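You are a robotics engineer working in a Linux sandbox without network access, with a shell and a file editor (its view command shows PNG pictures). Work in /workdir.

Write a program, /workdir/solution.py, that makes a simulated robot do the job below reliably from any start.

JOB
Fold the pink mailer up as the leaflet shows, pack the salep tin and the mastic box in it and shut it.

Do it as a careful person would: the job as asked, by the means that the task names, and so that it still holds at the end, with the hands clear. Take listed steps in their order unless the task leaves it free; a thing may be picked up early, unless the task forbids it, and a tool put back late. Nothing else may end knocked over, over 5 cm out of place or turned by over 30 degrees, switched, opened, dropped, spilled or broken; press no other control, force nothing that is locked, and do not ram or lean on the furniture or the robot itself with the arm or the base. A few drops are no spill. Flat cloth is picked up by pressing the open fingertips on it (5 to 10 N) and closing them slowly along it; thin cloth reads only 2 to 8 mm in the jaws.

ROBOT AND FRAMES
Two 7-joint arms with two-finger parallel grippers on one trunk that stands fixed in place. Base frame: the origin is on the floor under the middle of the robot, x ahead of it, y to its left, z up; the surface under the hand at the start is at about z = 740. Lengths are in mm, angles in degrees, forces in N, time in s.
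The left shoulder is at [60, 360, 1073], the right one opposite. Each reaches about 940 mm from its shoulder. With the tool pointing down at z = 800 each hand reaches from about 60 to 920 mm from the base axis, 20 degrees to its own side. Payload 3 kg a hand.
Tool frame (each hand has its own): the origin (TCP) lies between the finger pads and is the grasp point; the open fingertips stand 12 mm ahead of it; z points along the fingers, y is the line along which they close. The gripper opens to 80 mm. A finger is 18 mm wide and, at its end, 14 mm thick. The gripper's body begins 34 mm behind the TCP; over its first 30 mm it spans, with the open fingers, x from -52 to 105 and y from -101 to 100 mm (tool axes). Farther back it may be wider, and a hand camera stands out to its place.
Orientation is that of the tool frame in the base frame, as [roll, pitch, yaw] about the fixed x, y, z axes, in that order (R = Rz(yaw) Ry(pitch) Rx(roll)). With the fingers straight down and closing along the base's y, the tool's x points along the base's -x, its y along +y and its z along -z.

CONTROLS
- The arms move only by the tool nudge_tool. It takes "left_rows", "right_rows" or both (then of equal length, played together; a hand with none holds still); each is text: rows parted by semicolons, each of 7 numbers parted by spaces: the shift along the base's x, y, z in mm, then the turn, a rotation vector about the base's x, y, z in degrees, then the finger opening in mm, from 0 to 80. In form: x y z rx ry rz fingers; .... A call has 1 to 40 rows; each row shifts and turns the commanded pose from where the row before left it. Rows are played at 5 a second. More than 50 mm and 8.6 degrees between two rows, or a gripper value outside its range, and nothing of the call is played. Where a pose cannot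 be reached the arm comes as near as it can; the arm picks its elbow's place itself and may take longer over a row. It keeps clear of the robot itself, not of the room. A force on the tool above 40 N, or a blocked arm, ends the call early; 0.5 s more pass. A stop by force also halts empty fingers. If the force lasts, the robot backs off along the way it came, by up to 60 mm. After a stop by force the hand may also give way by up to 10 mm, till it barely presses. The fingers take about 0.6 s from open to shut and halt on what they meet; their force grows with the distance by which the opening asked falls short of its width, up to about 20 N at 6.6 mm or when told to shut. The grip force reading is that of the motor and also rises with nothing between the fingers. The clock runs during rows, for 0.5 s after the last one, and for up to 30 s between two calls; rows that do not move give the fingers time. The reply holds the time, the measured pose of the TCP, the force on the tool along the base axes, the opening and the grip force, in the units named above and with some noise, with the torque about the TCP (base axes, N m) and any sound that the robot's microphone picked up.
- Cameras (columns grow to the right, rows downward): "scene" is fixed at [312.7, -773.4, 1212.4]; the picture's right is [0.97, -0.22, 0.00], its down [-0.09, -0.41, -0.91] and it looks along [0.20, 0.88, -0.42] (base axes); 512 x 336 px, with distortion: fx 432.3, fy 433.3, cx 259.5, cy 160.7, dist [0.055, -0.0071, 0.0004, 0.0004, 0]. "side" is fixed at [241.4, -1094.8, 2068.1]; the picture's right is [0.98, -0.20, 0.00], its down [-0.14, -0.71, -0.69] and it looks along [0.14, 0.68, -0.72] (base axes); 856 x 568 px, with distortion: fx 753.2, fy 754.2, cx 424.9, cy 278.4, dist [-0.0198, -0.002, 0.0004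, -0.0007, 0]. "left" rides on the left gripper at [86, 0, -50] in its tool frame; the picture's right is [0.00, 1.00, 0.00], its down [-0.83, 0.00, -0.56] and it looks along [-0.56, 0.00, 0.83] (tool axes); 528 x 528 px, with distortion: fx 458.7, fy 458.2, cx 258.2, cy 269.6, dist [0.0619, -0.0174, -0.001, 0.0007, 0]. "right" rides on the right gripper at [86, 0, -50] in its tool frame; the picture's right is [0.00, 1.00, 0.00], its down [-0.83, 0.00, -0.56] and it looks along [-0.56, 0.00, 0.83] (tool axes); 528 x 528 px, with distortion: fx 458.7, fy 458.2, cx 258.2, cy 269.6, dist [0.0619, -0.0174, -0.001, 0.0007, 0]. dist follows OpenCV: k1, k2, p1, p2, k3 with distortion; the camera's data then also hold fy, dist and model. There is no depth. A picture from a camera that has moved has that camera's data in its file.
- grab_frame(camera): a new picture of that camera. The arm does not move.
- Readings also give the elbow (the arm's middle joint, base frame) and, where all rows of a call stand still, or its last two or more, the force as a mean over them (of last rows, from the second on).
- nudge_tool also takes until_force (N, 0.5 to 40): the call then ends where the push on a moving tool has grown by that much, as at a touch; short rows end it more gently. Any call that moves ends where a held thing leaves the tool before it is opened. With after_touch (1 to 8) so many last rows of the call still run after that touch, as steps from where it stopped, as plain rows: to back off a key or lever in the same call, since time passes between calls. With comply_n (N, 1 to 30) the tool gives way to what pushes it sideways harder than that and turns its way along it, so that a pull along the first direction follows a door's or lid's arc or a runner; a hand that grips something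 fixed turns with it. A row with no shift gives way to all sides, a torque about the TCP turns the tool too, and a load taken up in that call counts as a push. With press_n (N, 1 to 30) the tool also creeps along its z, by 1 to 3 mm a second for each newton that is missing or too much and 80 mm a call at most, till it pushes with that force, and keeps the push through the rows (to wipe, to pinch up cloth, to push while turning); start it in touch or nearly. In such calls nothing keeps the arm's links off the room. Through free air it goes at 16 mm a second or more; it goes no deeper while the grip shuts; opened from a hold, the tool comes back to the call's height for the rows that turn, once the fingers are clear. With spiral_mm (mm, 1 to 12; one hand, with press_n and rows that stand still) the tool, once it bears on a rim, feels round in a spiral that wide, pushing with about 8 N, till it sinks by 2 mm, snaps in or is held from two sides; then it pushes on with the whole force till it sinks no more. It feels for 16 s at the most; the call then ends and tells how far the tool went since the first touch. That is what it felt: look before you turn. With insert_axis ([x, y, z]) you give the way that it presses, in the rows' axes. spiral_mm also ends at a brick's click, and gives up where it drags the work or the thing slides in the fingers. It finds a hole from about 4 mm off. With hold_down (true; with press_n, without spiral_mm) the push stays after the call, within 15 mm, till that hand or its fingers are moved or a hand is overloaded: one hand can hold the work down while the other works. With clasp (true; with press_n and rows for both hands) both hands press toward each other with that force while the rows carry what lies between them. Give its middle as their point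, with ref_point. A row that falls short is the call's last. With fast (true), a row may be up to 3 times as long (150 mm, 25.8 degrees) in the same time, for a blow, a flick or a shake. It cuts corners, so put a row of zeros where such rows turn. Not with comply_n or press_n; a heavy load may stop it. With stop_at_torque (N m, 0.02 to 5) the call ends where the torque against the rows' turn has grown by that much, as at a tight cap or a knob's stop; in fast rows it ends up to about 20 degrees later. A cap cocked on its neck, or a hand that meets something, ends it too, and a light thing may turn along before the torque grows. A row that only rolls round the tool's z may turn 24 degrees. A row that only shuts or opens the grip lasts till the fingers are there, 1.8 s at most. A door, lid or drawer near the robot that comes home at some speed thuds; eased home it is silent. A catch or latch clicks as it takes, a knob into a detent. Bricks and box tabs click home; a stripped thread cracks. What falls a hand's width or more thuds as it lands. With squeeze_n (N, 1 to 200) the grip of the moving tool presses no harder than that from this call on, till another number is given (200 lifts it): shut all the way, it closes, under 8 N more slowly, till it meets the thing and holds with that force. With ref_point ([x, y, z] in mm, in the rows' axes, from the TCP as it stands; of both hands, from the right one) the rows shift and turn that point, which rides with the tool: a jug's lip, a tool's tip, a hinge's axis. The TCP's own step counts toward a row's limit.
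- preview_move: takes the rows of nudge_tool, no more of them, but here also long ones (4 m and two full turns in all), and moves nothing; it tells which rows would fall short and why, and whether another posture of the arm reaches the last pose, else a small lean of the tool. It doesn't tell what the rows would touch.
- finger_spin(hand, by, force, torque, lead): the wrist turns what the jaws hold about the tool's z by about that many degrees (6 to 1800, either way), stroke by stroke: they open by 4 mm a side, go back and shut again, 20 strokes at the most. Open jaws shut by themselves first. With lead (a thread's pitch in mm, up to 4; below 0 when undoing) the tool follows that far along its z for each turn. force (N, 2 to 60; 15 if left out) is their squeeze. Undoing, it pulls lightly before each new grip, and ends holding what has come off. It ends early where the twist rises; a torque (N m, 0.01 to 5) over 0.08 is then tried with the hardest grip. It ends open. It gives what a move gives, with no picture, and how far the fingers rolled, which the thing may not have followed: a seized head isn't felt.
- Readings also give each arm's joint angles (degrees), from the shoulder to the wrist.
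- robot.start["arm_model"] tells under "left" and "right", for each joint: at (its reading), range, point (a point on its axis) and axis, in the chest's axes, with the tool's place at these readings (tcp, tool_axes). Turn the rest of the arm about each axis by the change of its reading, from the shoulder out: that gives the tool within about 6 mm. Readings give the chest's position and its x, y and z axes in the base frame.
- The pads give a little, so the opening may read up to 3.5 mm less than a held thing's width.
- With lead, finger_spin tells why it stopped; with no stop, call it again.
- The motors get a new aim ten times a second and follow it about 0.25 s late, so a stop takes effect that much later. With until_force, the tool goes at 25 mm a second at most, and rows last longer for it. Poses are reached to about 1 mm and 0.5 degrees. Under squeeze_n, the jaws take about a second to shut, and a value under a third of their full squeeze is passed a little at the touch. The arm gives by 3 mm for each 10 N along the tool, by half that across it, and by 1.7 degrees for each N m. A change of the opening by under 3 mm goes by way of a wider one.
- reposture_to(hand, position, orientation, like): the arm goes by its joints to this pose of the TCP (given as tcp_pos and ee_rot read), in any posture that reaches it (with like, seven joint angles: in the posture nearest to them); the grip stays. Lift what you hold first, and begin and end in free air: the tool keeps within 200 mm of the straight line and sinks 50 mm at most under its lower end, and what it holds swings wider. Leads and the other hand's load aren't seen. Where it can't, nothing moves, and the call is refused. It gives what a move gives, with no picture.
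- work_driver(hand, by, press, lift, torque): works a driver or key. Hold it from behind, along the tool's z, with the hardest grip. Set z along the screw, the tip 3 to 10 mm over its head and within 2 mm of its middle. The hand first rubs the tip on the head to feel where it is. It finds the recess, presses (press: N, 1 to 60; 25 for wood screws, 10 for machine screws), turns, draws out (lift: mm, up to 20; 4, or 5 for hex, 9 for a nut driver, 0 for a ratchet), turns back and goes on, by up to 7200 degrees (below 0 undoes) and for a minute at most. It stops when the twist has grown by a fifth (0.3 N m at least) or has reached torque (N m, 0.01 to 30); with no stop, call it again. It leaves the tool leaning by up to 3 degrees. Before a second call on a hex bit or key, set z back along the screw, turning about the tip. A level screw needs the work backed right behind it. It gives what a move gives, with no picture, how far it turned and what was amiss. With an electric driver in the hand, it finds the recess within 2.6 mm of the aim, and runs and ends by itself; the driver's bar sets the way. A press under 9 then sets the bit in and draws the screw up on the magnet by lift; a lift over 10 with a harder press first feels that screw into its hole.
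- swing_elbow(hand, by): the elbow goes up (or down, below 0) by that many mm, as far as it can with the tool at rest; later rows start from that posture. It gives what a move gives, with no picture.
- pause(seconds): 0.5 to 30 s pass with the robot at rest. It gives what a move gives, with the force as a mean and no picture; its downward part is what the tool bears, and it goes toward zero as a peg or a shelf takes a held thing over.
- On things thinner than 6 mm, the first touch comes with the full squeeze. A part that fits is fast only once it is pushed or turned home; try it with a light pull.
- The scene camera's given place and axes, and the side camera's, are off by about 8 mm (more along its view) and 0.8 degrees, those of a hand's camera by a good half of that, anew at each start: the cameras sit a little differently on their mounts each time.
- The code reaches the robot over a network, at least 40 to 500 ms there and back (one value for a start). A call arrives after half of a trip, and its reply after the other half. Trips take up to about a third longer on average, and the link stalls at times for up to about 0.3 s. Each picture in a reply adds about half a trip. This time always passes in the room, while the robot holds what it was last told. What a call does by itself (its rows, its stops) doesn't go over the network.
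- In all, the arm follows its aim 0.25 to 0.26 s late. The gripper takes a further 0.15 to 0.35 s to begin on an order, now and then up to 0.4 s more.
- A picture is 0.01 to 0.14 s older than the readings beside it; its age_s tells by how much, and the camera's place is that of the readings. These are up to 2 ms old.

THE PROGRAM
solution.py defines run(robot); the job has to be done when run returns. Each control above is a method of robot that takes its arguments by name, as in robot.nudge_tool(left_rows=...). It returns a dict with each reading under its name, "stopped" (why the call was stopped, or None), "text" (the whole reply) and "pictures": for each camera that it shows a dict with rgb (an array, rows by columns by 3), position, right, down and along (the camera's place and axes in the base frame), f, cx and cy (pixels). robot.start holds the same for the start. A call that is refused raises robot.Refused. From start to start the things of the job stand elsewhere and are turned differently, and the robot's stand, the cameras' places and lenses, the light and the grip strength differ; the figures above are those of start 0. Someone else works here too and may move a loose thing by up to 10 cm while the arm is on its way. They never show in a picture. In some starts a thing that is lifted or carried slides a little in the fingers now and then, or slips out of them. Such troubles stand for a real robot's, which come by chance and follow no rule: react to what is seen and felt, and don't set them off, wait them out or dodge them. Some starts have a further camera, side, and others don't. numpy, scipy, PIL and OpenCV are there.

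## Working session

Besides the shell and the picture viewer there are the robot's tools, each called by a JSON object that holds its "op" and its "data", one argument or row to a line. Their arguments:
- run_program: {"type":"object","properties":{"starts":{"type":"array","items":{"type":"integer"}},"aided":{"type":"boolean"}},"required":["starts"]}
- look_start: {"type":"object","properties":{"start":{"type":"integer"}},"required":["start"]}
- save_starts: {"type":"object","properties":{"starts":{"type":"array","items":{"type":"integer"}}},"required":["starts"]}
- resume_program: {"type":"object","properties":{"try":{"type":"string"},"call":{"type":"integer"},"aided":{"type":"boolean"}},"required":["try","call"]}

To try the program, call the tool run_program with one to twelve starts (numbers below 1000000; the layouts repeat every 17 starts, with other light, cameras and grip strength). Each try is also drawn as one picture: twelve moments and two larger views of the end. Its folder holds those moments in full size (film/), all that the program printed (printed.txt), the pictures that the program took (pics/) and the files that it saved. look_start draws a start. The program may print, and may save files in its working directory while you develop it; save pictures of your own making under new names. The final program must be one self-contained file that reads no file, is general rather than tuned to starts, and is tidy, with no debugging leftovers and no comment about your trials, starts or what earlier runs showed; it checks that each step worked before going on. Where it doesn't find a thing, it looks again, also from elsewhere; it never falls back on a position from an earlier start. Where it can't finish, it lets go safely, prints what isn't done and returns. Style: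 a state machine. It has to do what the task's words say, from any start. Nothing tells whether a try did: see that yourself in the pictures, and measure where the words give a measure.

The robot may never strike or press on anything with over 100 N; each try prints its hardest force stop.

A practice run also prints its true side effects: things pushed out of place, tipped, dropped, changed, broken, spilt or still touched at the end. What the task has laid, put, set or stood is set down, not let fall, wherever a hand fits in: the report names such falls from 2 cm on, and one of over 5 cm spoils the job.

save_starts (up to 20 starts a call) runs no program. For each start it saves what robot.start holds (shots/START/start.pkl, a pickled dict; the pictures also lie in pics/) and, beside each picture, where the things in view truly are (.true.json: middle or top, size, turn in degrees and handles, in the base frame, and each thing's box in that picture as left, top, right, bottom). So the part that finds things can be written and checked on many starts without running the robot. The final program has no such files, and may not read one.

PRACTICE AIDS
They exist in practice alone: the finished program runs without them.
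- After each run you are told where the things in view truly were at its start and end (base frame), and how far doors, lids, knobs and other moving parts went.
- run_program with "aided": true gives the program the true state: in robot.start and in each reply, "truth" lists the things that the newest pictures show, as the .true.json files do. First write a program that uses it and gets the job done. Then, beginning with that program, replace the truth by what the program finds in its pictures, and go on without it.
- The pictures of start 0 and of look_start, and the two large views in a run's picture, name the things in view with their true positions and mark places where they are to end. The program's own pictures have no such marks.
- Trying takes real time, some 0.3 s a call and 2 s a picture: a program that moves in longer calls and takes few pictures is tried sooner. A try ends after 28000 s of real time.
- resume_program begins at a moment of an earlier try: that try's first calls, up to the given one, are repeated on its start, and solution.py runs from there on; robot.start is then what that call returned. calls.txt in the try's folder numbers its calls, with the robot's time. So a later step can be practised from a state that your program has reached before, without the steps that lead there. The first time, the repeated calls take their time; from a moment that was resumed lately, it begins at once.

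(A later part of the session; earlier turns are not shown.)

{"op": "run_program", "data": {
  "starts": [0],
  "aided": true
}}

```text
start 0: the program ran to its end; ended at 17 s after 14 calls; force stops 0; side effects: none; picture: runs/002_start0/film.png
truly, at the start (base frame, mm): pink mailer middle [422.0, 156.0, 741.0], turned -135.0 degrees; salep tin middle [363.0, 364.0, 748.0], turned -112.0 degrees; pink mailer inside top [425.0, 153.0, 743.0], turned -135.0 degrees; mastic box middle [492.0, -273.0, 748.0], turned 178.0 degrees; pink mailer left front ear middle [440.0, 293.0, 741.0], turned to -0.0 degrees (shut 90.0, open 0.0); pink mailer left wall top middle [528.0, 261.0, 741.0], turned to 0.0 degrees (shut 90.0, open 0.0); pink mailer left inner wall middle [551.0, 284.0, 741.0], turned to 0.0 degrees (shut 90.0, open 0.0); pink mailer left outer wall middle [505.0, 239.0, 741.0], turned to -0.0 degrees (shut 90.0, open 0.0); pink mailer front wall middle [362.0, 216.0, 741.0], turned to 0.0 degrees (shut 90.0, open 0.0); pink mailer left back ear middle [559.0, 173.0, 741.0], turned to 0.0 degrees (shut 90.0, open 0.0); pink mailer tuck flap middle [598.0, -21.0, 741.0], turned to -0.0 degrees (shut 90.0, open 0.0); pink mailer right lid wing middle [472.0, -34.0, 741.0], turned to 0.0 degrees (shut 90.0, open 0.0); pink mailer back wall middle [482.0, 95.0, 741.0], turned to -0.0 degrees (shut 90.0, open 0.0); pink mailer lid middle [541.0, 36.0, 741.0], turned to -0.0 degrees (shut 90.0, open 0.0); pink mailer right front ear middle [285.0, 138.0, 741.0], turned to -0.0 degrees (shut 90.0, open 0.0); pink mailer right outer wall middle [338.0, 73.0, 741.0], turned to -0.0 degrees (shut 90.0, open 0.0)
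truly, at the end (base frame, mm): pink mailer middle [422.0, 156.0, 741.0], turned -135.0 degrees; salep tin middle [363.0, 364.0, 748.0], turned -112.0 degrees; pink mailer inside top [425.0, 153.0, 743.0], turned -135.0 degrees; mastic box middle [492.0, -273.0, 748.0], turned 178.0 degrees; pink mailer right outer wall middle [338.0, 73.0, 741.0], turned to -0.0 degrees (shut 90.0, open 0.0); pink mailer right back ear middle [403.0, 19.0, 741.0], turned to 0.0 degrees (shut 90.0, open 0.0); pink mailer right wall top middle [316.0, 50.0, 741.0], turned to 0.0 degrees (shut 90.0, open 0.0); pink mailer back wall middle [482.0, 95.0, 741.0], turned to -0.0 degrees (shut 90.0, open 0.0); pink mailer right inner wall middle [293.0, 28.0, 741.0], turned to 0.0 degrees (shut 90.0, open 0.0); pink mailer right front ear middle [285.0, 138.0, 741.0], turned to -0.0 degrees (shut 90.0, open 0.0); pink mailer right lid wing middle [472.0, -34.0, 741.0], turned to 0.0 degrees (shut 90.0, open 0.0); pink mailer front wall middle [362.0, 216.0, 741.0], turned to 0.0 degrees (shut 90.0, open 0.0); pink mailer lid middle [541.0, 36.0, 741.0], turned to -0.0 degrees (shut 90.0, open 0.0); pink mailer left back ear middle [559.0, 173.0, 741.0], turned to 0.0 degrees (shut 90.0, open 0.0); pink mailer left outer wall middle [505.0, 239.0, 741.0], turned to -0.0 degrees (shut 90.0, open 0.0); pink mailer left front ear middle [440.0, 293.0, 741.0], turned to -0.0 degrees (shut 90.0, open 0.0)
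truly, parts that move: pink mailer left front ear turns from 90 (shut) to 0 (open) degrees: -0 at the start, -0 to -0 on the way, -0 at the end; pink mailer left wall top turns from 90 (shut) to 0 (open) degrees: 0 at the start, 0 to 0 on the way, 0 at the end; pink mailer left inner wall turns from 90 (shut) to 0 (open) degrees: 0 at the start, 0 to 0 on the way, 0 at the end; pink mailer left outer wall turns from 90 (shut) to 0 (open) degrees: -0 at the start, -0 to -0 on the way, -0 at the end; pink mailer front wall turns from 90 (shut) to 0 (open) degrees: 0 at the start, 0 to 0 on the way, 0 at the end; pink mailer left back ear turns from 90 (shut) to 0 (open) degrees: 0 at the start, 0 to 0 on the way, 0 at the end; pink mailer tuck flap turns from 90 (shut) to 0 (open) degrees: -0 at the start, -0 to -0 on the way, -0 at the end; pink mailer right lid wing turns from 90 (shut) to 0 (open) degrees: 0 at the start, 0 to 0 on the way, 0 at the end
 178.0, "tilt": 0, "foot_top_z": [740.0, 757.0]}, {"name": "pink mailer right outer wall", "centre": [338.0, 73.0, 741.0], "moves": "turns", "axis": [-0.7, 0.71, 0.0], "pivot": [359.0, 94.0, 741.0], "now": -0.0, "shut_open": [90.0, 0.0]}, {"name": "pink mailer right back ear", "centre": [403.0, 19.0, 741.0], "handles": [[387.0, 8.0, 741.0]], "moves": "turns", "axis": [-0.7, 0.71, 0.0], "pivot": [422.0, 35.0, 741.0], "now": 0.0, "shut_open": [90.0, 0.0]}, {"name": "pink mailer right wall top", "centre": [316.0, 50.0, 741.0], "moves": "turns", "axis": [-0.7, 0.71, 0.0], "pivot": [318.0, 53.0, 741.0], "now": 0.0, "shut_open": [90.0, 0.0]}, {"name": "pink mailer back wall", "centre": [482.0, 95.0, 741.0], "moves": "turns", "axis": [-0.71, -0.7, 0.0], "pivot": [462.0, 116.0, 741.0], "now": -0.0, "shut_open": [90.0, 0.0]}, {"name":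 "pink mailer right inner wall", "centre": [293.0, 28.0, 741.0], "handles": [[278.0, 13.0, 741.0]], "moves": "turns", "axis": [-0.7, 0.71, 0.0], "pivot": [313.0, 48.0, 741.0], "now": 0.0, "shut_open": [90.0, 0.0]}, {"name": "pink mailer right front ear", "centre": [285.0, 138.0, 741.0], "handles": [[273.0, 121.0, 741.0]], "moves": "turns", "axis": [-0.7, 0.71, 0.0], "pivot": [301.0, 157.0, 741.0], "now": -0.0, "shut_open": [90.0, 0.0]}, {"name": "pink mailer right lid wing", "centre": [472.0, -34.0, 741.0], "handles": [[466.0, -57.0, 741.0]], "moves": "turns", "axis": [-0.7, 0.71, 0.0], "pivot": [485.0, -18.0, 741.0], "now": 0.0, "shut_open": [90.0, 0.0]}, {"name": "pink mailer front wall", "centre": [362.0, 216.0, 741.0], "moves": "turns", "axis": [0.71, 0.7, 0.0], "pivot": [382.0, 196.0, 741.0], "now": 0.0, "shut_open": [90.0, 0.0]}, {"name": "pink mailer lid", "centre": [541.0, 36.0, 741.0], "moves": "turns", "axis": [-0.71, -0.7, 0.0], "pivot": [503.0, 75.0, 741.0], "now": -0.0, "shut_open": [90.0, 0.0]}, {"name": "pink mailer left back ear", "centre": [559.0, 173.0, 741.0], "handles": [[570.0, 190.0, 741.0]], "moves": "turns", "axis": [0.7, -0.71, 0.0], "pivot": [543.0, 154.0, 741.0], "now": 0.0, "shut_open": [90.0, 0.0]}, {"name": "pink mailer left outer wall", "centre": [505.0, 239.0, 741.0], "moves": "turns", "axis": [0.7, -0.71, 0.0], "pivot": [484.0, 218.0, 741.0], "now": -0.0, "shut_open": [90.0, 0.0]}, {"name": "pink mailer left front ear", "centre": [440.0, 293.0, 741.0], "handles": [[457.0, 304.0, 741.0]], "moves": "turns", "axis": [0.7, -0.71, 0.0], "pivot": [421.0, 277.0, 741.0], "now": -0.0, "shut_open": [90.0, 0.0]}]
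```

```bash
cd /workdir; ls -R runs/002_start0; cat runs/002_start0/calls.txt; cut -c1-600 runs/002_start0/printed.txt | head -60
```

```text
runs/002_start0:
calls.txt
film
film.png
pics
printed.txt
solution.py

runs/002_start0/film:
00_0s.png
01_0s.png
02_7s.png
03_7s.png
04_7s.png
05_7s.png
06_14s.png
07_14s.png
08_14s.png
09_14s.png
10_17s.png
11_17s.png

runs/002_start0/pics:
000_left.json
000_left.png
000_right.json
000_right.png
000_scene.json
000_scene.png
000_side.json
000_side.png
002_right.json
002_right.png
004_right.json
004_right.png
008_left.json
008_left.png
010_left.json
010_left.png
013_left.json
013_left.png
015_left.json
015_left.png
016_side.json
016_side.png
1 2.1 s nudge_tool
2 2.3 s grab_frame
3 4.3 s nudge_tool
4 4.5 s grab_frame
5 7.2 s nudge_tool
6 9.1 s nudge_tool
7 9.4 s grab_frame
8 11.2 s nudge_tool
9 11.5 s grab_frame
10 13.3 s nudge_tool
11 13.6 s grab_frame
12 16.2 s nudge_tool
13 16.5 s grab_frame
14 16.9 s grab_frame
[{"name": "pink mailer", "centre": [422.0, 156.0, 741.0], "size": [176.0, 113.0, 3.0], "yaw": -135.0, "tilt": 0, "foot_top_z": [740.0, 743.0]}, {"name": "salep tin", "centre": [363.0, 364.0, 748.0], "size": [95.0, 56.0, 17.0], "yaw": -112.0, "tilt": 0, "foot_top_z": [740.0, 757.0]}, {"name": "pink mailer inside", "top": [425.0, 153.0, 743.0], "size": [132.0, 86.0], "yaw": -135.0}, {"name": "mastic box", "centre": [492.0, -273.0, 748.0], "size": [80.0, 50.0, 17.0], "yaw": 178.0, "tilt": 0, "foot_top_z": [740.0, 757.0]}, {"name": "pink mailer left front ear", "centre": [440.0, 293.0, 741.0], "ha
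clock: 2.1
left_tcp_pos: [444.3, 348.2, 990.1]
left_ee_rot: [180.0, 0.0, -180.0]
left_force: [0.1, 0.4, 0.4]
left_wrist_torque: [-0.01, -0.01, -0.03]
left_opening: 79.8
left_grip_force: 0.0
left_joint angles: [-1.8, -22.0, 3.7, 154.7, 1.9, 47.3, 0.4]
left_elbow: [19.3, 351.5, 1399.7]
right_tcp_pos: [640.4, -20.2, 1060.0]
right_ee_rot: [-180.0, 9.9, 179.8]
right_force: [0.0, 0.1, 0.0]
right_wrist_torque: [0.01, -0.01, -0.01]
right_opening: 80.2
right_grip_force: 0.1
right_joint angles: [25.2, 17.8, 7.1, 98.8, -9.0, 55.4, 36.5]
right_elbow: [213.7, -275.7, 1348.7]
right joints allow a turn about the tool's z of: [90.0, -270.0]
chest position: [-0.0, 0.0, 1073.0]
chest axes: [[1.0, 0.0, 0.0], [0.0, 1.0, 0.0], [0.0, 0.0, 1.0]]
['stopped', 'text', 'clock', 'left_tcp_pos', 'left_ee_rot', 'left_force', 'left_wrist_torque', 'left_opening', 'left_grip_force', 'left_joint angles', 'left_elbow', 'right_tcp_pos', 'right_ee_rot', 'right_force', 'right_wrist_torque', 'right_opening', 'right_grip_force', 'right_joint angles', 'right_elbow', "right joints allow a turn about the tool's z of", 'chest position', 'chest axes', 'truth', 'pictures'] []
taken ['stopped', 'text', 'taken', 'truth', 'pictures']
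clock: 4.3
left_tcp_pos: [444.4, 348.2, 990.1]
left_ee_rot: [180.0, 0.0, -180.0]
left_force: [-1.3, -0.3, -0.4]
left_wrist_torque: [-0.01, 0.0, -0.04]
left_opening: 79.8
left_grip_force: 0.0
left_joint angles: [-1.8, -22.0, 3.7, 154.7, 1.9, 47.3, 0.4]
left_elbow: [19.3, 351.5, 1399.7]
right_tcp_pos: [679.4, 0.2, 1059.2]
right_ee_rot: [179.9, 25.1, -179.9]
right_force: [-0.8, -0.3, -0.6]
right_wrist_torque: [-0.02, 0.0, -0.02]
right_opening: 80.2
right_grip_force: 0.1
right_joint angles: [29.0, 20.3, 3.3, 99.6, -21.9, 40.4, 46.2]
right_elbow: [222.0, -265.8, 1341.4]
right joints allow a turn about the tool's z of: [80.0, -270.0]
chest position: [0.1, 0.0, 1073.0]
chest axes: [[1.0, 0.0, -0.0001], [0.0, 1.0, 0.0], [0.0001, 0.0, 1.0]]
['stopped', 'text', 'clock', 'left_tcp_pos', 'left_ee_rot', 'left_force', 'left_wrist_torque', 'left_opening', 'left_grip_force', 'left_joint angles', 'left_elbow', 'right_tcp_pos', 'right_ee_rot', 'right_force', 'right_wrist_torque', 'right_opening', 'right_grip_force', 'right_joint angles', 'right_elbow', "right joints allow a turn about the tool's z of", 'chest position', 'chest axes', 'truth', 'pictures'] []
clock: 7.2
left_tcp_pos: [444.3, 348.3, 990.1]
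left_ee_rot: [180.0, 0.0, -180.0]
left_force: [-0.9, 0.2, 0.4]
left_wrist_torque: [0.0, -0.02, 0.0]
left_opening: 79.8
left_grip_force: 0.0
left_joint angles: [-1.8, -22.0, 3.6, 154.7, 1.9, 47.4, 0.4]
left_elbow: [19.3, 351.5, 1399.7]
right_tcp_pos: [450.2, -300.8, 1060.7]
right_ee_rot: [179.7, 0.1, -179.8]
right_force: [-0.4, -0.4, 0.8]
right_wrist_torque: [-0.02, 0.01, 0.03]
right_opening: 80.2
right_grip_force: 0.0
right_joint angles: [15.5, -26.5, -6.6, 147.1, -3.1, 59.1, 10.9]
```

View /workdir/runs/002_start0/film.png

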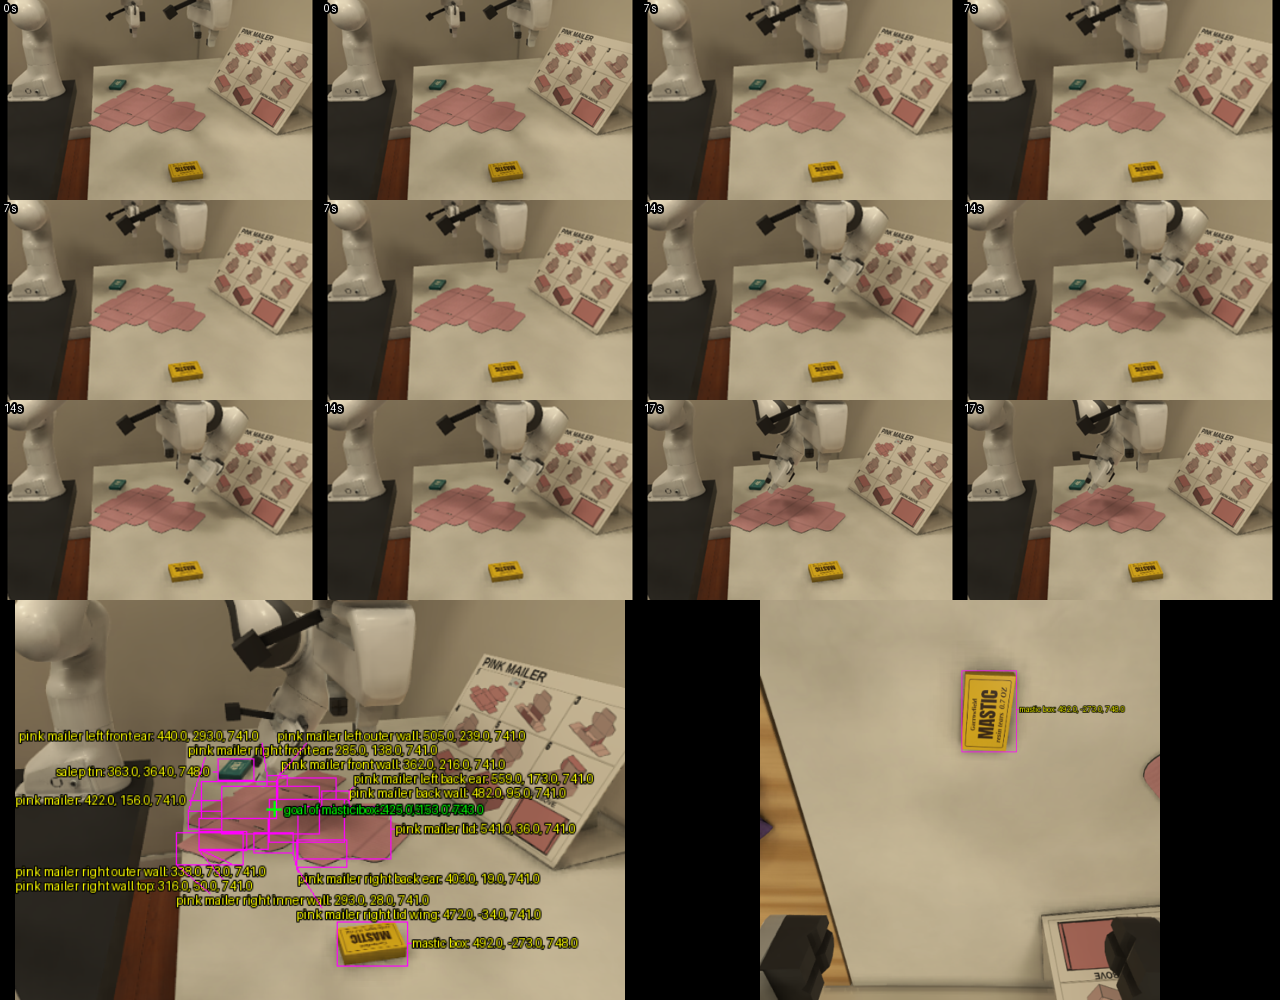

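```bash
cd /workdir; python3 -c "
from PIL import Image
d='runs/002_start0/pics/'
im=Image.open(d+'004_right.png').rotate(180).resize((1320,1320),Image.LANCZOS); im.save('pics/a.png')
W=Image.new('RGB',(1400,1400))
for i,n in enumerate(['008','010','013','015']):
    W.paste(Image.open(d+n+'_left.png').rotate(180).resize((700,700),Image.LANCZOS),((i%2)*700,(i//2)*700))
W.save('pics/b.png')
"
```

```text
(no output)
```

View /workdir/pics/a.png

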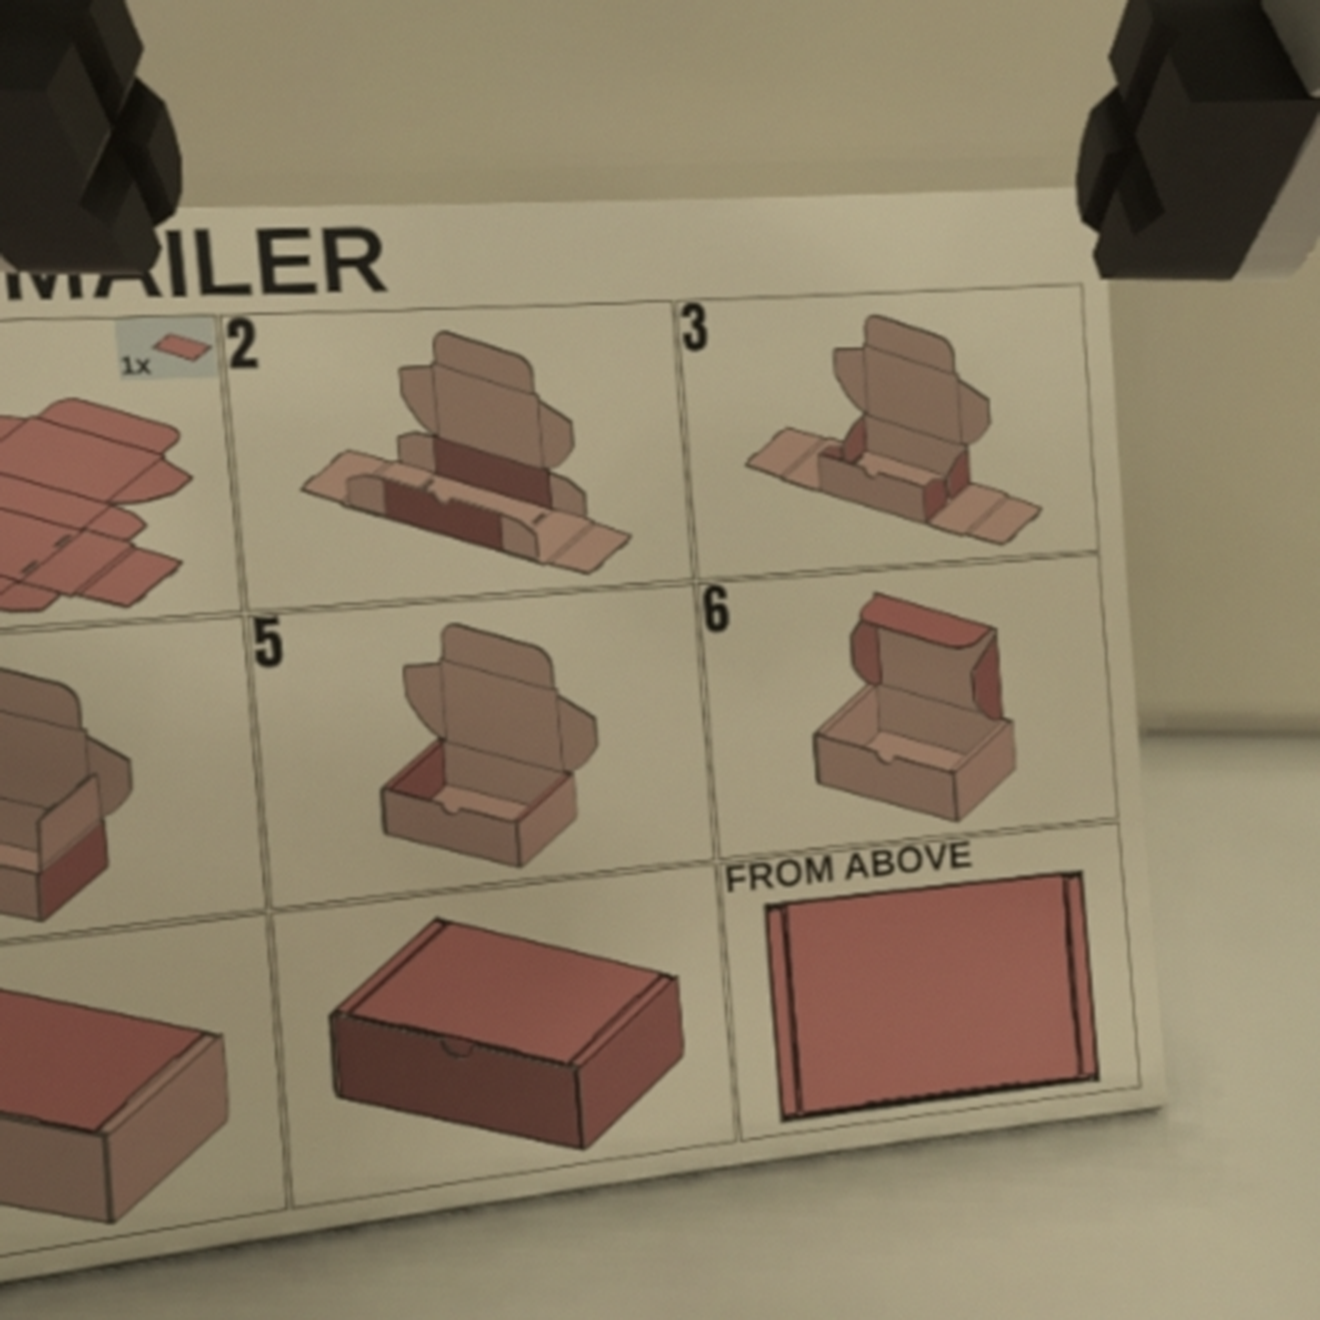

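View /workdir/pics/b.png

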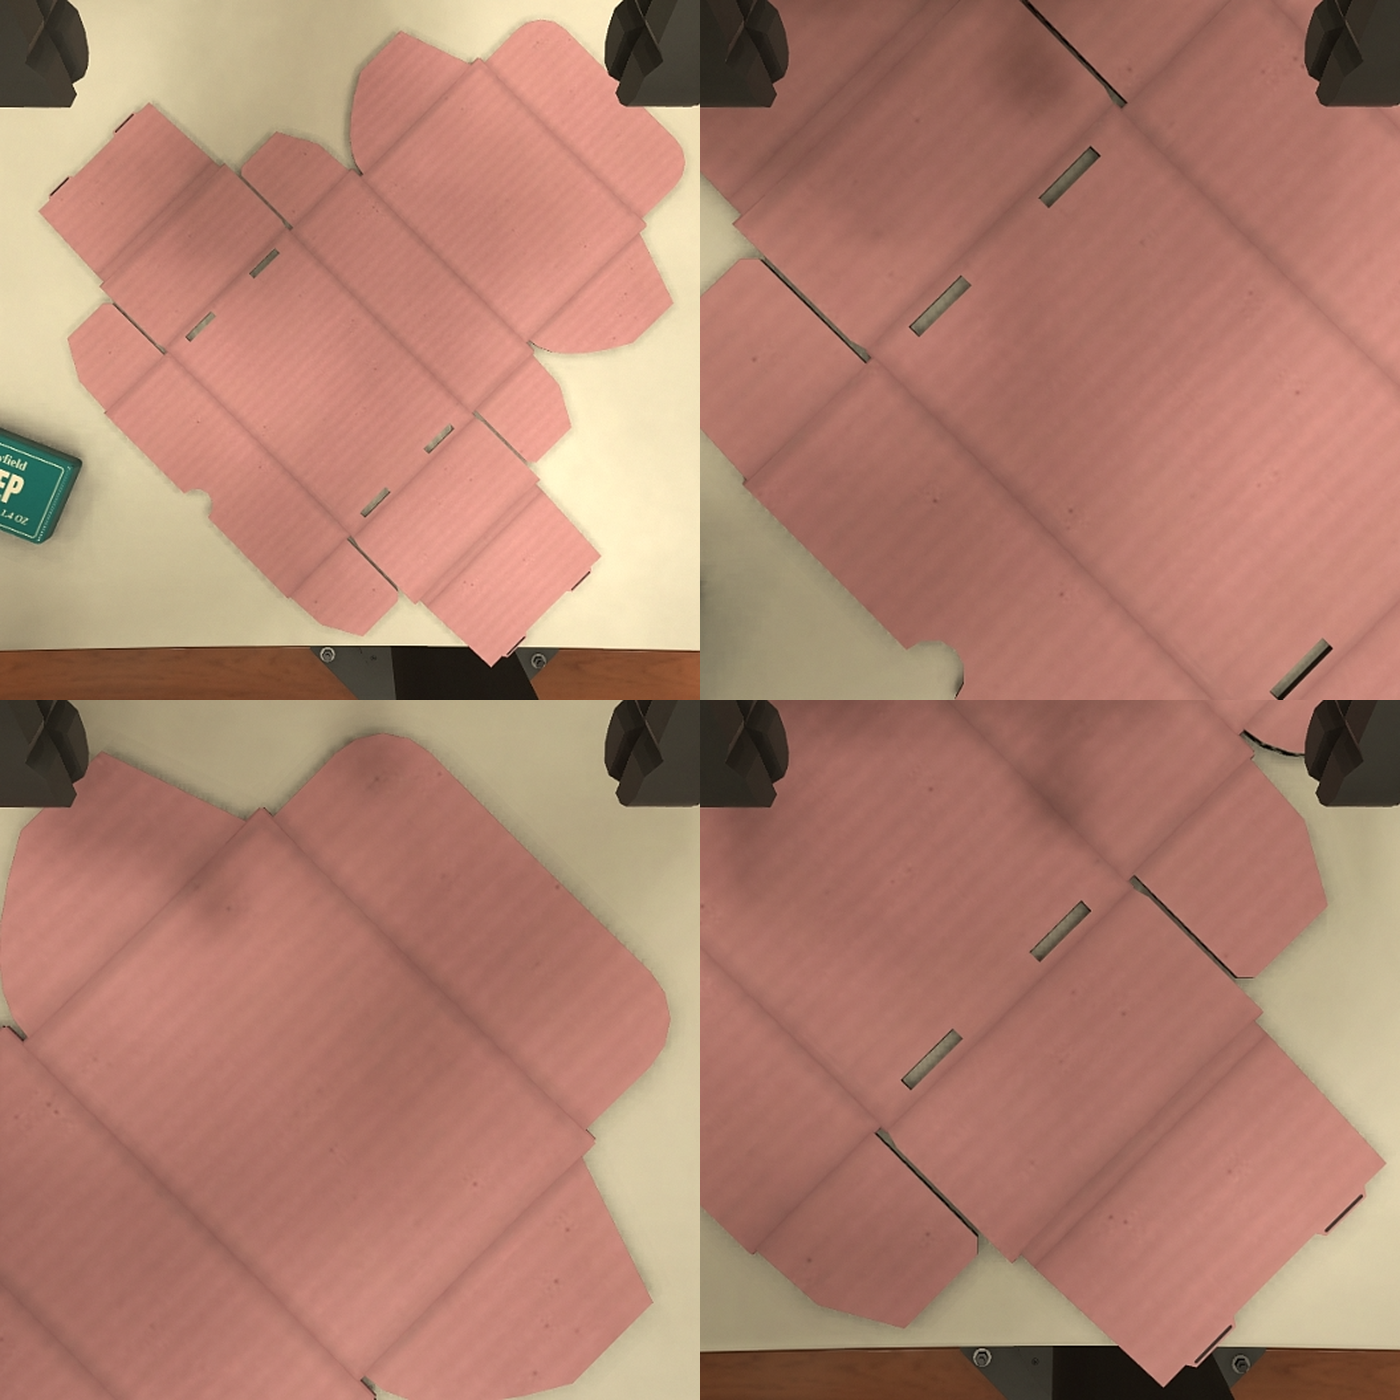

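```bash
cd /workdir; mkdir -p dev; cat > dev/vis.py <<'E'
import numpy as np, json, cv2
from PIL import Image
def load(path):
    c=json.load(open(path+'.json')); c['rgb']=np.array(Image.open(path+'.png').convert('RGB')); return c
def project(c,P):
    P=np.asarray(P,float)-np.array(c['position'])
    z=P@np.array(c['along']); x=P@np.array(c['right'])/z; y=P@np.array(c['down'])/z
    k1,k2,p1,p2,k3=c.get('dist',[0]*5); r2=x*x+y*y; d=1+k1*r2+k2*r2*r2+k3*r2**3
    xd=x*d+2*p1*x*y+p2*(r2+2*x*x); yd=y*d+p1*(r2+2*y*y)+2*p2*x*y
    return np.stack([c['f']*xd+c['cx'],c.get('fy',c['f'])*yd+c['cy']],-1)
def rectify(c,o,yaw,xr,yr,s,z):
    xs=np.arange(xr[0],xr[1],1/s); ys=np.arange(yr[1],yr[0],-1/s)
    X,Y=np.meshgrid(xs,ys); a=np.radians(yaw)
    P=np.stack([o[0]+X*np.cos(a)-Y*np.sin(a),o[1]+X*np.sin(a)+Y*np.cos(a),np.full_like(X,z)],-1)
    uv=project(c,P).astype(np.float32)
    return cv2.remap(c['rgb'],uv[...,0],uv[...,1],cv2.INTER_CUBIC)
E
cat > t2.py <<'E'
import sys; sys.path.insert(0,'dev')
from vis import *
c=load('runs/002_start0/pics/008_left')
s=3
im=rectify(c,(422,156),-135,(-230,230),(-130,290),s,743).copy()
for x in range(-220,230,20):
    cv2.line(im,((x+230)*s,0),((x+230)*s,8),(0,0,255)); cv2.putText(im,str(x),((x+230)*s-12,20),0,0.4,(0,0,255))
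for y in range(-120,290,20):
    cv2.line(im,(0,(290-y)*s),(8,(290-y)*s),(0,0,255)); cv2.putText(im,str(y),(10,(290-y)*s+4),0,0.4,(0,0,255))
Image.fromarray(im).save('pics/a.png')
import glob
th={}
for st in range(17):
    T={}
    for f in glob.glob(f'shots/{st}/pics/*.true.json'):
        for t in json.load(open(f))['things']: T[t['name']]=t
    m=T['pink mailer']; a=np.radians(m['yaw']); R=np.array([[np.cos(a),-np.sin(a),0],[np.sin(a),np.cos(a),0],[0,0,1]])
    for n,t in T.items():
        if 'pivot' in t:
            th.setdefault(n,[]).append(np.r_[(np.array(t['pivot'])-m['centre'])@R,(np.array(t['centre'])-m['centre'])@R,(np.array(t.get('handles',[m['centre']])[0])-m['centre'])@R, np.array(t['axis'])@R])
for n in sorted(th): print(n,len(th[n]),np.round(np.mean(th[n],0),1))
E
python3 t2.py
```

```text
pink mailer back wall 15 [-0.3 56.6  0.  -0.3 85.7  0.   0.   0.   0.   1.   0.   0. ]
pink mailer front wall 16 [  0.1 -56.5   0.    0.2 -85.3   0.    0.    0.    0.   -1.   -0.    0. ]
pink mailer left back ear 15 [ -85.1   86.1    0.  -110.1   84.     0.  -129.6   80.1    0.    -0.
    1.     0. ]
pink mailer left front ear 12 [ -84.8  -86.4    0.  -109.6  -84.2    0.  -129.2  -80.6    0.    -0.
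    1.     0. ]
pink mailer left inner wall 8 [-1.532e+02 -2.000e-01  0.000e+00 -1.818e+02 -4.000e-01  0.000e+00
 -2.022e+02 -4.000e-01  0.000e+00 -0.000e+00  1.000e+00  0.000e+00]
pink mailer left lid wing 11 [ -77.2  167.6    0.   -98.6  170.3    0.  -118.4  182.     0.    -0.
    1.     0. ]
pink mailer left outer wall 12 [ -88.3   -0.4    0.  -117.5   -0.4    0.     0.     0.     0.    -0.
    1.     0. ]
pink mailer left wall top 11 [-146.4   -0.4    0.  -149.8   -0.4    0.     0.     0.     0.    -0.
    1.     0. ]
pink mailer lid 14 [ -0.3 114.4   0.   -0.4 169.3   0.    0.    0.    0.    1.    0.    0. ]
pink mailer right back ear 14 [ 84.7  86.3   0.  109.5  84.3   0.  129.2  80.4   0.    0.   -1.    0. ]
pink mailer right front ear 14 [ 85.  -86.2   0.  110.  -84.    0.  129.6 -80.1   0.    0.   -1.    0. ]
pink mailer right inner wall 13 [ 1.530e+02  2.000e-01  0.000e+00  1.817e+02  3.000e-01  0.000e+00
  2.024e+02  4.000e-01  0.000e+00  0.000e+00 -1.000e+00  0.000e+00]
pink mailer right lid wing 12 [ 76.7 168.    0.   97.7 170.7   0.  117.6 182.5   0.    0.   -1.    0. ]
pink mailer right outer wall 14 [ 8.830e+01  0.000e+00  0.000e+00  1.176e+02  1.000e-01  0.000e+00
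  0.000e+00  0.000e+00  0.000e+00  0.000e+00 -1.000e+00  0.000e+00]
pink mailer right wall top 13 [146.3   0.2   0.  149.8   0.2   0.    0.    0.    0.    0.   -1.    0. ]
pink mailer tuck flap 10 [ -0.5 224.2   0.   -0.4 249.6   0.   -0.3 267.3   0.    1.    0.    0. ]
```

View /workdir/pics/a.png

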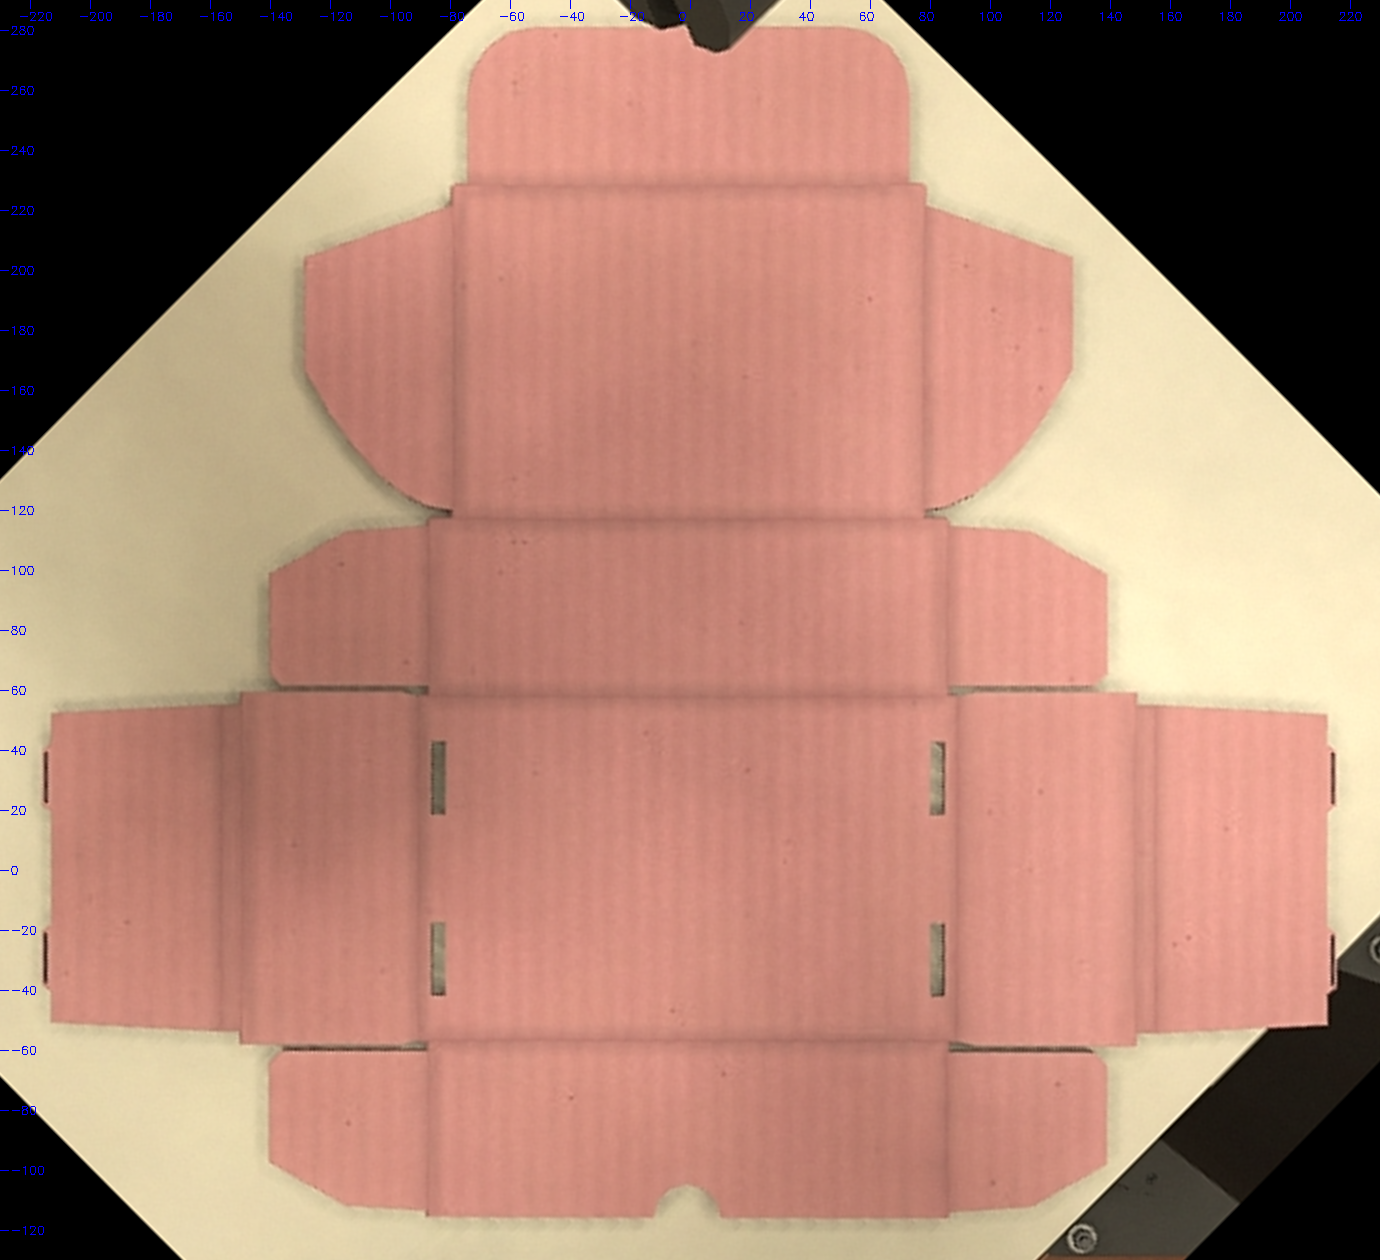

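```bash
cd /workdir; cat > dev/lib.py <<'E'
import numpy as np, json
from scipy.spatial.transform import Rotation as Rot

A = lambda *v: np.array(v[0] if len(v) == 1 else v, float)
def unit(v):
    v = A(v); return v/np.linalg.norm(v)
def rot(axis, deg):
    ax = {'x': A(1,0,0), 'y': A(0,1,0), 'z': A(0,0,1)}[axis] if isinstance(axis, str) else unit(axis)
    return Rot.from_rotvec(ax*deg, degrees=True)
def tool(z, x):
    z = unit(z); x = A(x); x = unit(x - z*(x@z))
    return Rot.from_matrix(np.c_[x, np.cross(z, x), z])
DOWN = tool([0,0,-1], [-1,0,0])
def cam_pose(pos, along, down):
    along = unit(along); down = A(down); down = unit(down - along*(down@along))
    Cw = np.c_[np.cross(down, along), down, along]
    Ct = np.c_[[0,1,0],[-0.8268,0,-0.5624],[-0.5624,0,0.8268]]
    R = Rot.from_matrix(Cw@Ct.T)
    return A(pos)-R.apply([86,0,-50]), R
SHORT = {'front wall':'F','back wall':'B','lid':'LID','tuck flap':'T','left front ear':'lfe','right front ear':'rfe','left back ear':'lbe','right back ear':'rbe',
 'left outer wall':'lo','left wall top':'lt','left inner wall':'li','right outer wall':'ro','right wall top':'rt','right inner wall':'ri','left lid wing':'lw','right lid wing':'rw'}

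class Bot:
    def __init__(s, robot):
        s.robot = robot; s.r = robot.start; s.cmd = {}; s.g = {}; s.tr = {}; s.n = 0
        for h in ('left', 'right'):
            s.cmd[h] = s.meas(h); s.g[h] = float(np.clip(round(s.r[h+'_opening']), 0, 80))
        s.take(robot.start)
    def meas(s, h):
        return A(s.r[h+'_tcp_pos']), Rot.from_euler('xyz', s.r[h+'_ee_rot'], degrees=True)
    def take(s, r):
        s.fresh = set()
        for t in r.get('truth', []):
            s.tr[t['name']] = t; s.fresh.add(t['name'])
    def frame(s):
        m = s.tr['pink mailer']
        s.o = A(m['centre'][0], m['centre'][1], 740); s.Q = rot('z', m['yaw'])
    def W(s, p, R):
        return s.o + s.Q.apply(A(p)), s.Q*R
    def ang(s):
        m = s.tr.get('pink mailer', {})
        return ' '.join('%s=%.0f' % (v, s.tr['pink mailer '+k]['now']) for k, v in SHORT.items() if 'pink mailer '+k in s.fresh and abs(s.tr['pink mailer '+k]['now']) >= 1) + \
          ' | m %s y%s t%s' % (m.get('centre'), m.get('yaw'), m.get('tilt'))
    def show(s, tag, hands):
        out = []
        for h in hands:
            p, R = s.meas(h); f = A(s.r[h+'_force']); e = p - s.cmd[h][0]
            if hasattr(s, 'o'):
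                p = s.Q.inv().apply(p-s.o); f = s.Q.inv().apply(f); e = s.Q.inv().apply(e)
            out.append('%s p%s e%s a%.1f f%s g%.1f' % (h[0], np.round(p,1).tolist(), np.round(e,1).tolist(), np.degrees((R*s.cmd[h][1].inv()).magnitude()), np.round(f,1).tolist(), s.r[h+'_opening']))
        snd = [l for l in s.r['text'].split('\n') if not l.startswith(('left_', 'right_', 'chest', 'clock')) and 'joints allow' not in l]
        print('#%d %s t=%.1f %s | %s %s' % (s.n, tag, s.r['clock'], ' ; '.join(out), s.ang(), ' / '.join(snd)))
    def rows(s, h, way, step, turn):
        p, R = s.cmd[h]; g = s.g[h]; out = []
        for w in way:
            p1, R1 = A(w[0]), w[1]; g1 = w[2] if len(w) > 2 else g
            rv = (R1*R.inv()).as_rotvec(degrees=True)
            n = int(max(1, np.ceil(np.linalg.norm(p1-p)/step), np.ceil(np.linalg.norm(rv)/turn)))
            out += [np.r_[(p1-p)/n, rv/n, g1]]*n
            p, R, g = p1, R1, g1
        return out, (p, R), g
    def go(s, left=None, right=None, step=45, turn=8, tag='', quiet=False, wait=0, **kw):
        ways = {h: w for h, w in (('left', left), ('right', right)) if w is not None}
        plan = {h: s.rows(h, w, step, turn) for h, w in ways.items()}
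        n = max(len(v[0]) for v in plan.values()) + wait
        for h, v in plan.items():
            v[0].extend([np.r_[np.zeros(6), v[2]]]*(n-len(v[0])))
        for i in range(0, n, 40):
            s.r = s.robot.nudge_tool(**{h+'_rows': ';'.join(' '.join('%.3f' % x for x in row) for row in v[0][i:i+40]) for h, v in plan.items()}, **kw); s.n += 1
            if s.r['stopped']: break
        for h, v in plan.items():
            s.cmd[h], s.g[h] = v[1], v[2]
        s.take(s.r)
        if not quiet or s.r['stopped']: s.show(tag, ways)
        if s.r['stopped'] or 'press_n' in kw:
            for h in plan: s.cmd[h] = (s.meas(h)[0], s.cmd[h][1])
        return s.r
    def pic(s, cam):
        q = s.robot.grab_frame(camera=cam); s.n += 1; s.take(q); print('#%d pic %s %s' % (s.n, cam, s.ang()))
        return q['pictures'][cam]
E
cat > b.sh <<'E'
#!/bin/bash
cd /workdir; cat dev/lib.py "$@" > solution.py; python3 -m py_compile solution.py
E
chmod +x b.sh
cat > dev/e1.py <<'E'
def run(robot):
    b = Bot(robot)
    # right hand points to +y (level), left camera looks down on it
    Rr = tool([0,1,-1],[-1,0,0])
    b.go(right=[([520,-20,880], Rr, 30)], left=[cam_pose([520,90,960],[0,-1,-1],[1,0,0])])
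    b.pic('left')
    b.go(right=[([520,-20,880], tool([0,1,-0.3],[-1,0,0]), 30)], left=[cam_pose([520,10,980],[0,-0.3,-1],[1,0,0])])
    b.pic('left')
    b.go(right=[([520,-60,880], tool([0,1,-0.3],[-1,0,0]), 30)], left=[cam_pose([520,150,1050],[0,-0.3,-1],[1,0,0])])
    b.go(right=[([520,-20,880], tool([0,1,-0.3],[0,0,-1]), 30)])
    b.go(left=[cam_pose([520,10,980],[0,-0.3,-1],[1,0,0])])
    b.pic('left')
    b.go(right=[([520,-20,880], tool([0,1,-0.3],[0,0,-1]), 0)], wait=4)
    b.pic('left')
    b.pic('right')
    b.pic('side')
E
./b.sh dev/e1.py
```

```text
(no output)
```

{"op": "run_program", "data": {
  "starts": [16],
  "aided": true
}}

```text
start 16: the program ran to its end; ended at 16 s after 12 calls; force stops 0; side effects: none; picture: runs/003_start16/film.png
truly, at the start (base frame, mm): pink mailer middle [585.0, 81.0, 741.0], turned -91.0 degrees; salep tin middle [654.0, 350.0, 748.0], turned 132.0 degrees; pink mailer inside top [589.0, 81.0, 743.0], turned -91.0 degrees; mastic box middle [658.0, -283.0, 748.0], turned -135.0 degrees; pink mailer left inner wall middle [589.0, 262.0, 741.0], turned to 0.0 degrees (shut 90.0, open 0.0); pink mailer right inner wall middle [580.0, -101.0, 741.0], turned to 0.0 degrees (shut 90.0, open 0.0); pink mailer left wall top middle [588.0, 231.0, 741.0], turned to 0.0 degrees (shut 90.0, open 0.0); pink mailer right wall top middle [581.0, -69.0, 741.0], turned to 0.0 degrees (shut 90.0, open 0.0); pink mailer right front ear middle [498.0, -27.0, 741.0], turned to -0.0 degrees (shut 90.0, open 0.0); pink mailer left outer wall middle [587.0, 198.0, 741.0], turned to -0.0 degrees (shut 90.0, open 0.0); pink mailer right outer wall middle [582.0, -37.0, 741.0], turned to -0.0 degrees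 (shut 90.0, open 0.0); pink mailer left front ear middle [503.0, 193.0, 741.0], turned to -0.0 degrees (shut 90.0, open 0.0); pink mailer left back ear middle [671.0, 189.0, 741.0], turned to 0.0 degrees (shut 90.0, open 0.0); pink mailer right back ear middle [666.0, -31.0, 741.0], turned to 0.0 degrees (shut 90.0, open 0.0); pink mailer left lid wing middle [757.0, 175.0, 741.0], turned to 0.0 degrees (shut 90.0, open 0.0); pink mailer front wall middle [499.0, 83.0, 741.0], turned to 0.0 degrees (shut 90.0, open 0.0)
truly, at the end (base frame, mm): pink mailer middle [585.0, 81.0, 741.0], turned -91.0 degrees; salep tin middle [654.0, 350.0, 748.0], turned 132.0 degrees; pink mailer inside top [589.0, 81.0, 743.0], turned -91.0 degrees; mastic box middle [658.0, -283.0, 748.0], turned -135.0 degrees; pink mailer right front ear middle [498.0, -27.0, 741.0], turned to -0.0 degrees (shut 90.0, open 0.0); pink mailer right outer wall middle [582.0, -37.0, 741.0], turned to -0.0 degrees (shut 90.0, open 0.0); pink mailer right wall top middle [581.0, -69.0, 741.0], turned to 0.0 degrees (shut 90.0, open 0.0); pink mailer right inner wall middle [580.0, -101.0, 741.0], turned to 0.0 degrees (shut 90.0, open 0.0); pink mailer front wall middle [499.0, 83.0, 741.0], turned to 0.0 degrees (shut 90.0, open 0.0); pink mailer right back ear middle [666.0, -31.0, 741.0], turned to 0.0 degrees (shut 90.0, open 0.0); pink mailer back wall middle [670.0, 79.0, 741.0], turned to -0.0 degrees (shut 90.0, open 0.0); pink mailer right lid wing middle [752.0, -22.0, 741.0], turned to 0.0 degrees (shut 90.0, open 0.0); pink mailer lid middle [754.0, 77.0, 741.0], turned to -0.0 degrees (shut 90.0, open 0.0); pink mailer left front ear middle [503.0, 193.0, 741.0], turned to -0.0 degrees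 (shut 90.0, open 0.0); pink mailer left outer wall middle [587.0, 198.0, 741.0], turned to -0.0 degrees (shut 90.0, open 0.0); pink mailer left back ear middle [671.0, 189.0, 741.0], turned to 0.0 degrees (shut 90.0, open 0.0)
truly, parts that move: pink mailer left inner wall turns from 90 (shut) to 0 (open) degrees: 0 at the start, 0 to 0 on the way, 0 at the end; pink mailer right inner wall turns from 90 (shut) to 0 (open) degrees: 0 at the start, 0 to 0 on the way, 0 at the end; pink mailer left wall top turns from 90 (shut) to 0 (open) degrees: 0 at the start, 0 to 0 on the way, 0 at the end; pink mailer right wall top turns from 90 (shut) to 0 (open) degrees: 0 at the start, 0 to 0 on the way, 0 at the end; pink mailer right front ear turns from 90 (shut) to 0 (open) degrees: -0 at the start, -0 to -0 on the way, -0 at the end; pink mailer left outer wall turns from 90 (shut) to 0 (open) degrees: -0 at the start, -0 to -0 on the way, -0 at the end; pink mailer right outer wall turns from 90 (shut) to 0 (open) degrees: -0 at the start, -0 to -0 on the way, -0 at the end; pink mailer left front ear turns from 90 (shut) to 0 (open) degrees: -0 at the start, -0 to -0 on the way, -0 at the end
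#1  t=2.7 l p[564.4, 22.4, 894.1] e[1.4, -4.2, -2.5] a0.2 f[0.1, -1.2, 0.3] g80.0 ; r p[520.0, -21.0, 878.7] e[0.0, -1.0, -1.3] a0.2 f[0.1, -1.0, 0.1] g29.9 |  | m [585.0, 81.0, 741.0] y-91.0 t0 
#2 pic left  | m [585.0, 81.0, 741.0] y-91.0 t0
#3  t=4.9 l p[566.2, -12.1, 892.9] e[3.2, 3.7, -1.2] a0.6 f[0.2, 9.9, -0.5] g78.6 ; r p[521.6, -24.7, 879.5] e[1.6, -4.7, -0.5] a0.8 f[-0.4, -9.5, 1.7] g29.9 |  | m [585.0, 81.0, 741.0] y-91.0 t0 
#4 pic left  | m [585.0, 81.0, 741.0] y-91.0 t0
#5  t=7.0 l p[565.7, 122.9, 965.5] e[2.7, -1.3, 1.4] a0.3 f[0.3, -0.4, 0.1] g80.1 ; r p[521.0, -60.6, 877.9] e[1.0, -0.6, -2.1] a0.1 f[-0.3, -0.1, -0.5] g29.9 |  | m [585.0, 81.0, 741.0] y-91.0 t0 
#6  t=10.3 r p[519.3, -19.8, 878.8] e[-0.7, 0.2, -1.2] a0.4 f[0.7, -0.1, 0.2] g29.9 |  | m [585.0, 81.0, 741.0] y-91.0 t0 
#7  t=11.9 l p[567.7, -10.4, 899.2] e[4.7, 5.4, 5.1] a0.8 f[-4.0, 19.5, 10.8] g78.3 |  | m [585.0, 81.0, 741.0] y-91.0 t0 
#8 pic left  | m [585.0, 81.0, 741.0] y-91.0 t0
#9  t=14.7 r p[522.5, -31.6, 874.9] e[2.5, -11.6, -5.1] a2.7 f[2.5, -18.4, -12.1] g0.0 |  | m [585.0, 81.0, 741.0] y-91.0 t0 
#10 pic left  | m [585.0, 81.0, 741.0] y-91.0 t0
#11 pic right  | m [585.0, 81.0, 741.0] y-91.0 t0
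#12 pic side  | m [585.0, 81.0, 741.0] y-91.0 t0
```

```bash
cd /workdir; cat > m.py <<'E'
import sys,glob
from PIL import Image
# montage: m.py rundir [cols] [size] [first] [last]
d=sys.argv[1]; cols=int(sys.argv[2]) if len(sys.argv)>2 else 3; sz=int(sys.argv[3]) if len(sys.argv)>3 else 500
fs=[f for f in sorted(glob.glob(glob.glob('runs/'+d+'*')[0]+'/pics/*.png')) if not f.split('/')[-1].startswith('000_')]
a=int(sys.argv[4]) if len(sys.argv)>4 else 0; b=int(sys.argv[5]) if len(sys.argv)>5 else len(fs)
fs=fs[a:b]; print([f.split('/')[-1] for f in fs])
ims=[Image.open(f).convert('RGB') for f in fs]
ims=[i.resize((sz,int(sz*i.size[1]/i.size[0])),Image.LANCZOS) for i in ims]
h=max(i.size[1] for i in ims)
W=Image.new('RGB',(sz*cols,h*((len(ims)+cols-1)//cols)))
for k,i in enumerate(ims): W.paste(i,((k%cols)*sz,(k//cols)*h))
W.save('pics/m.png')
E
python3 m.py 003 3 600
```

```text
['002_left.png', '004_left.png', '010_left.png', '012_left.png', '013_right.png', '014_side.png']
```

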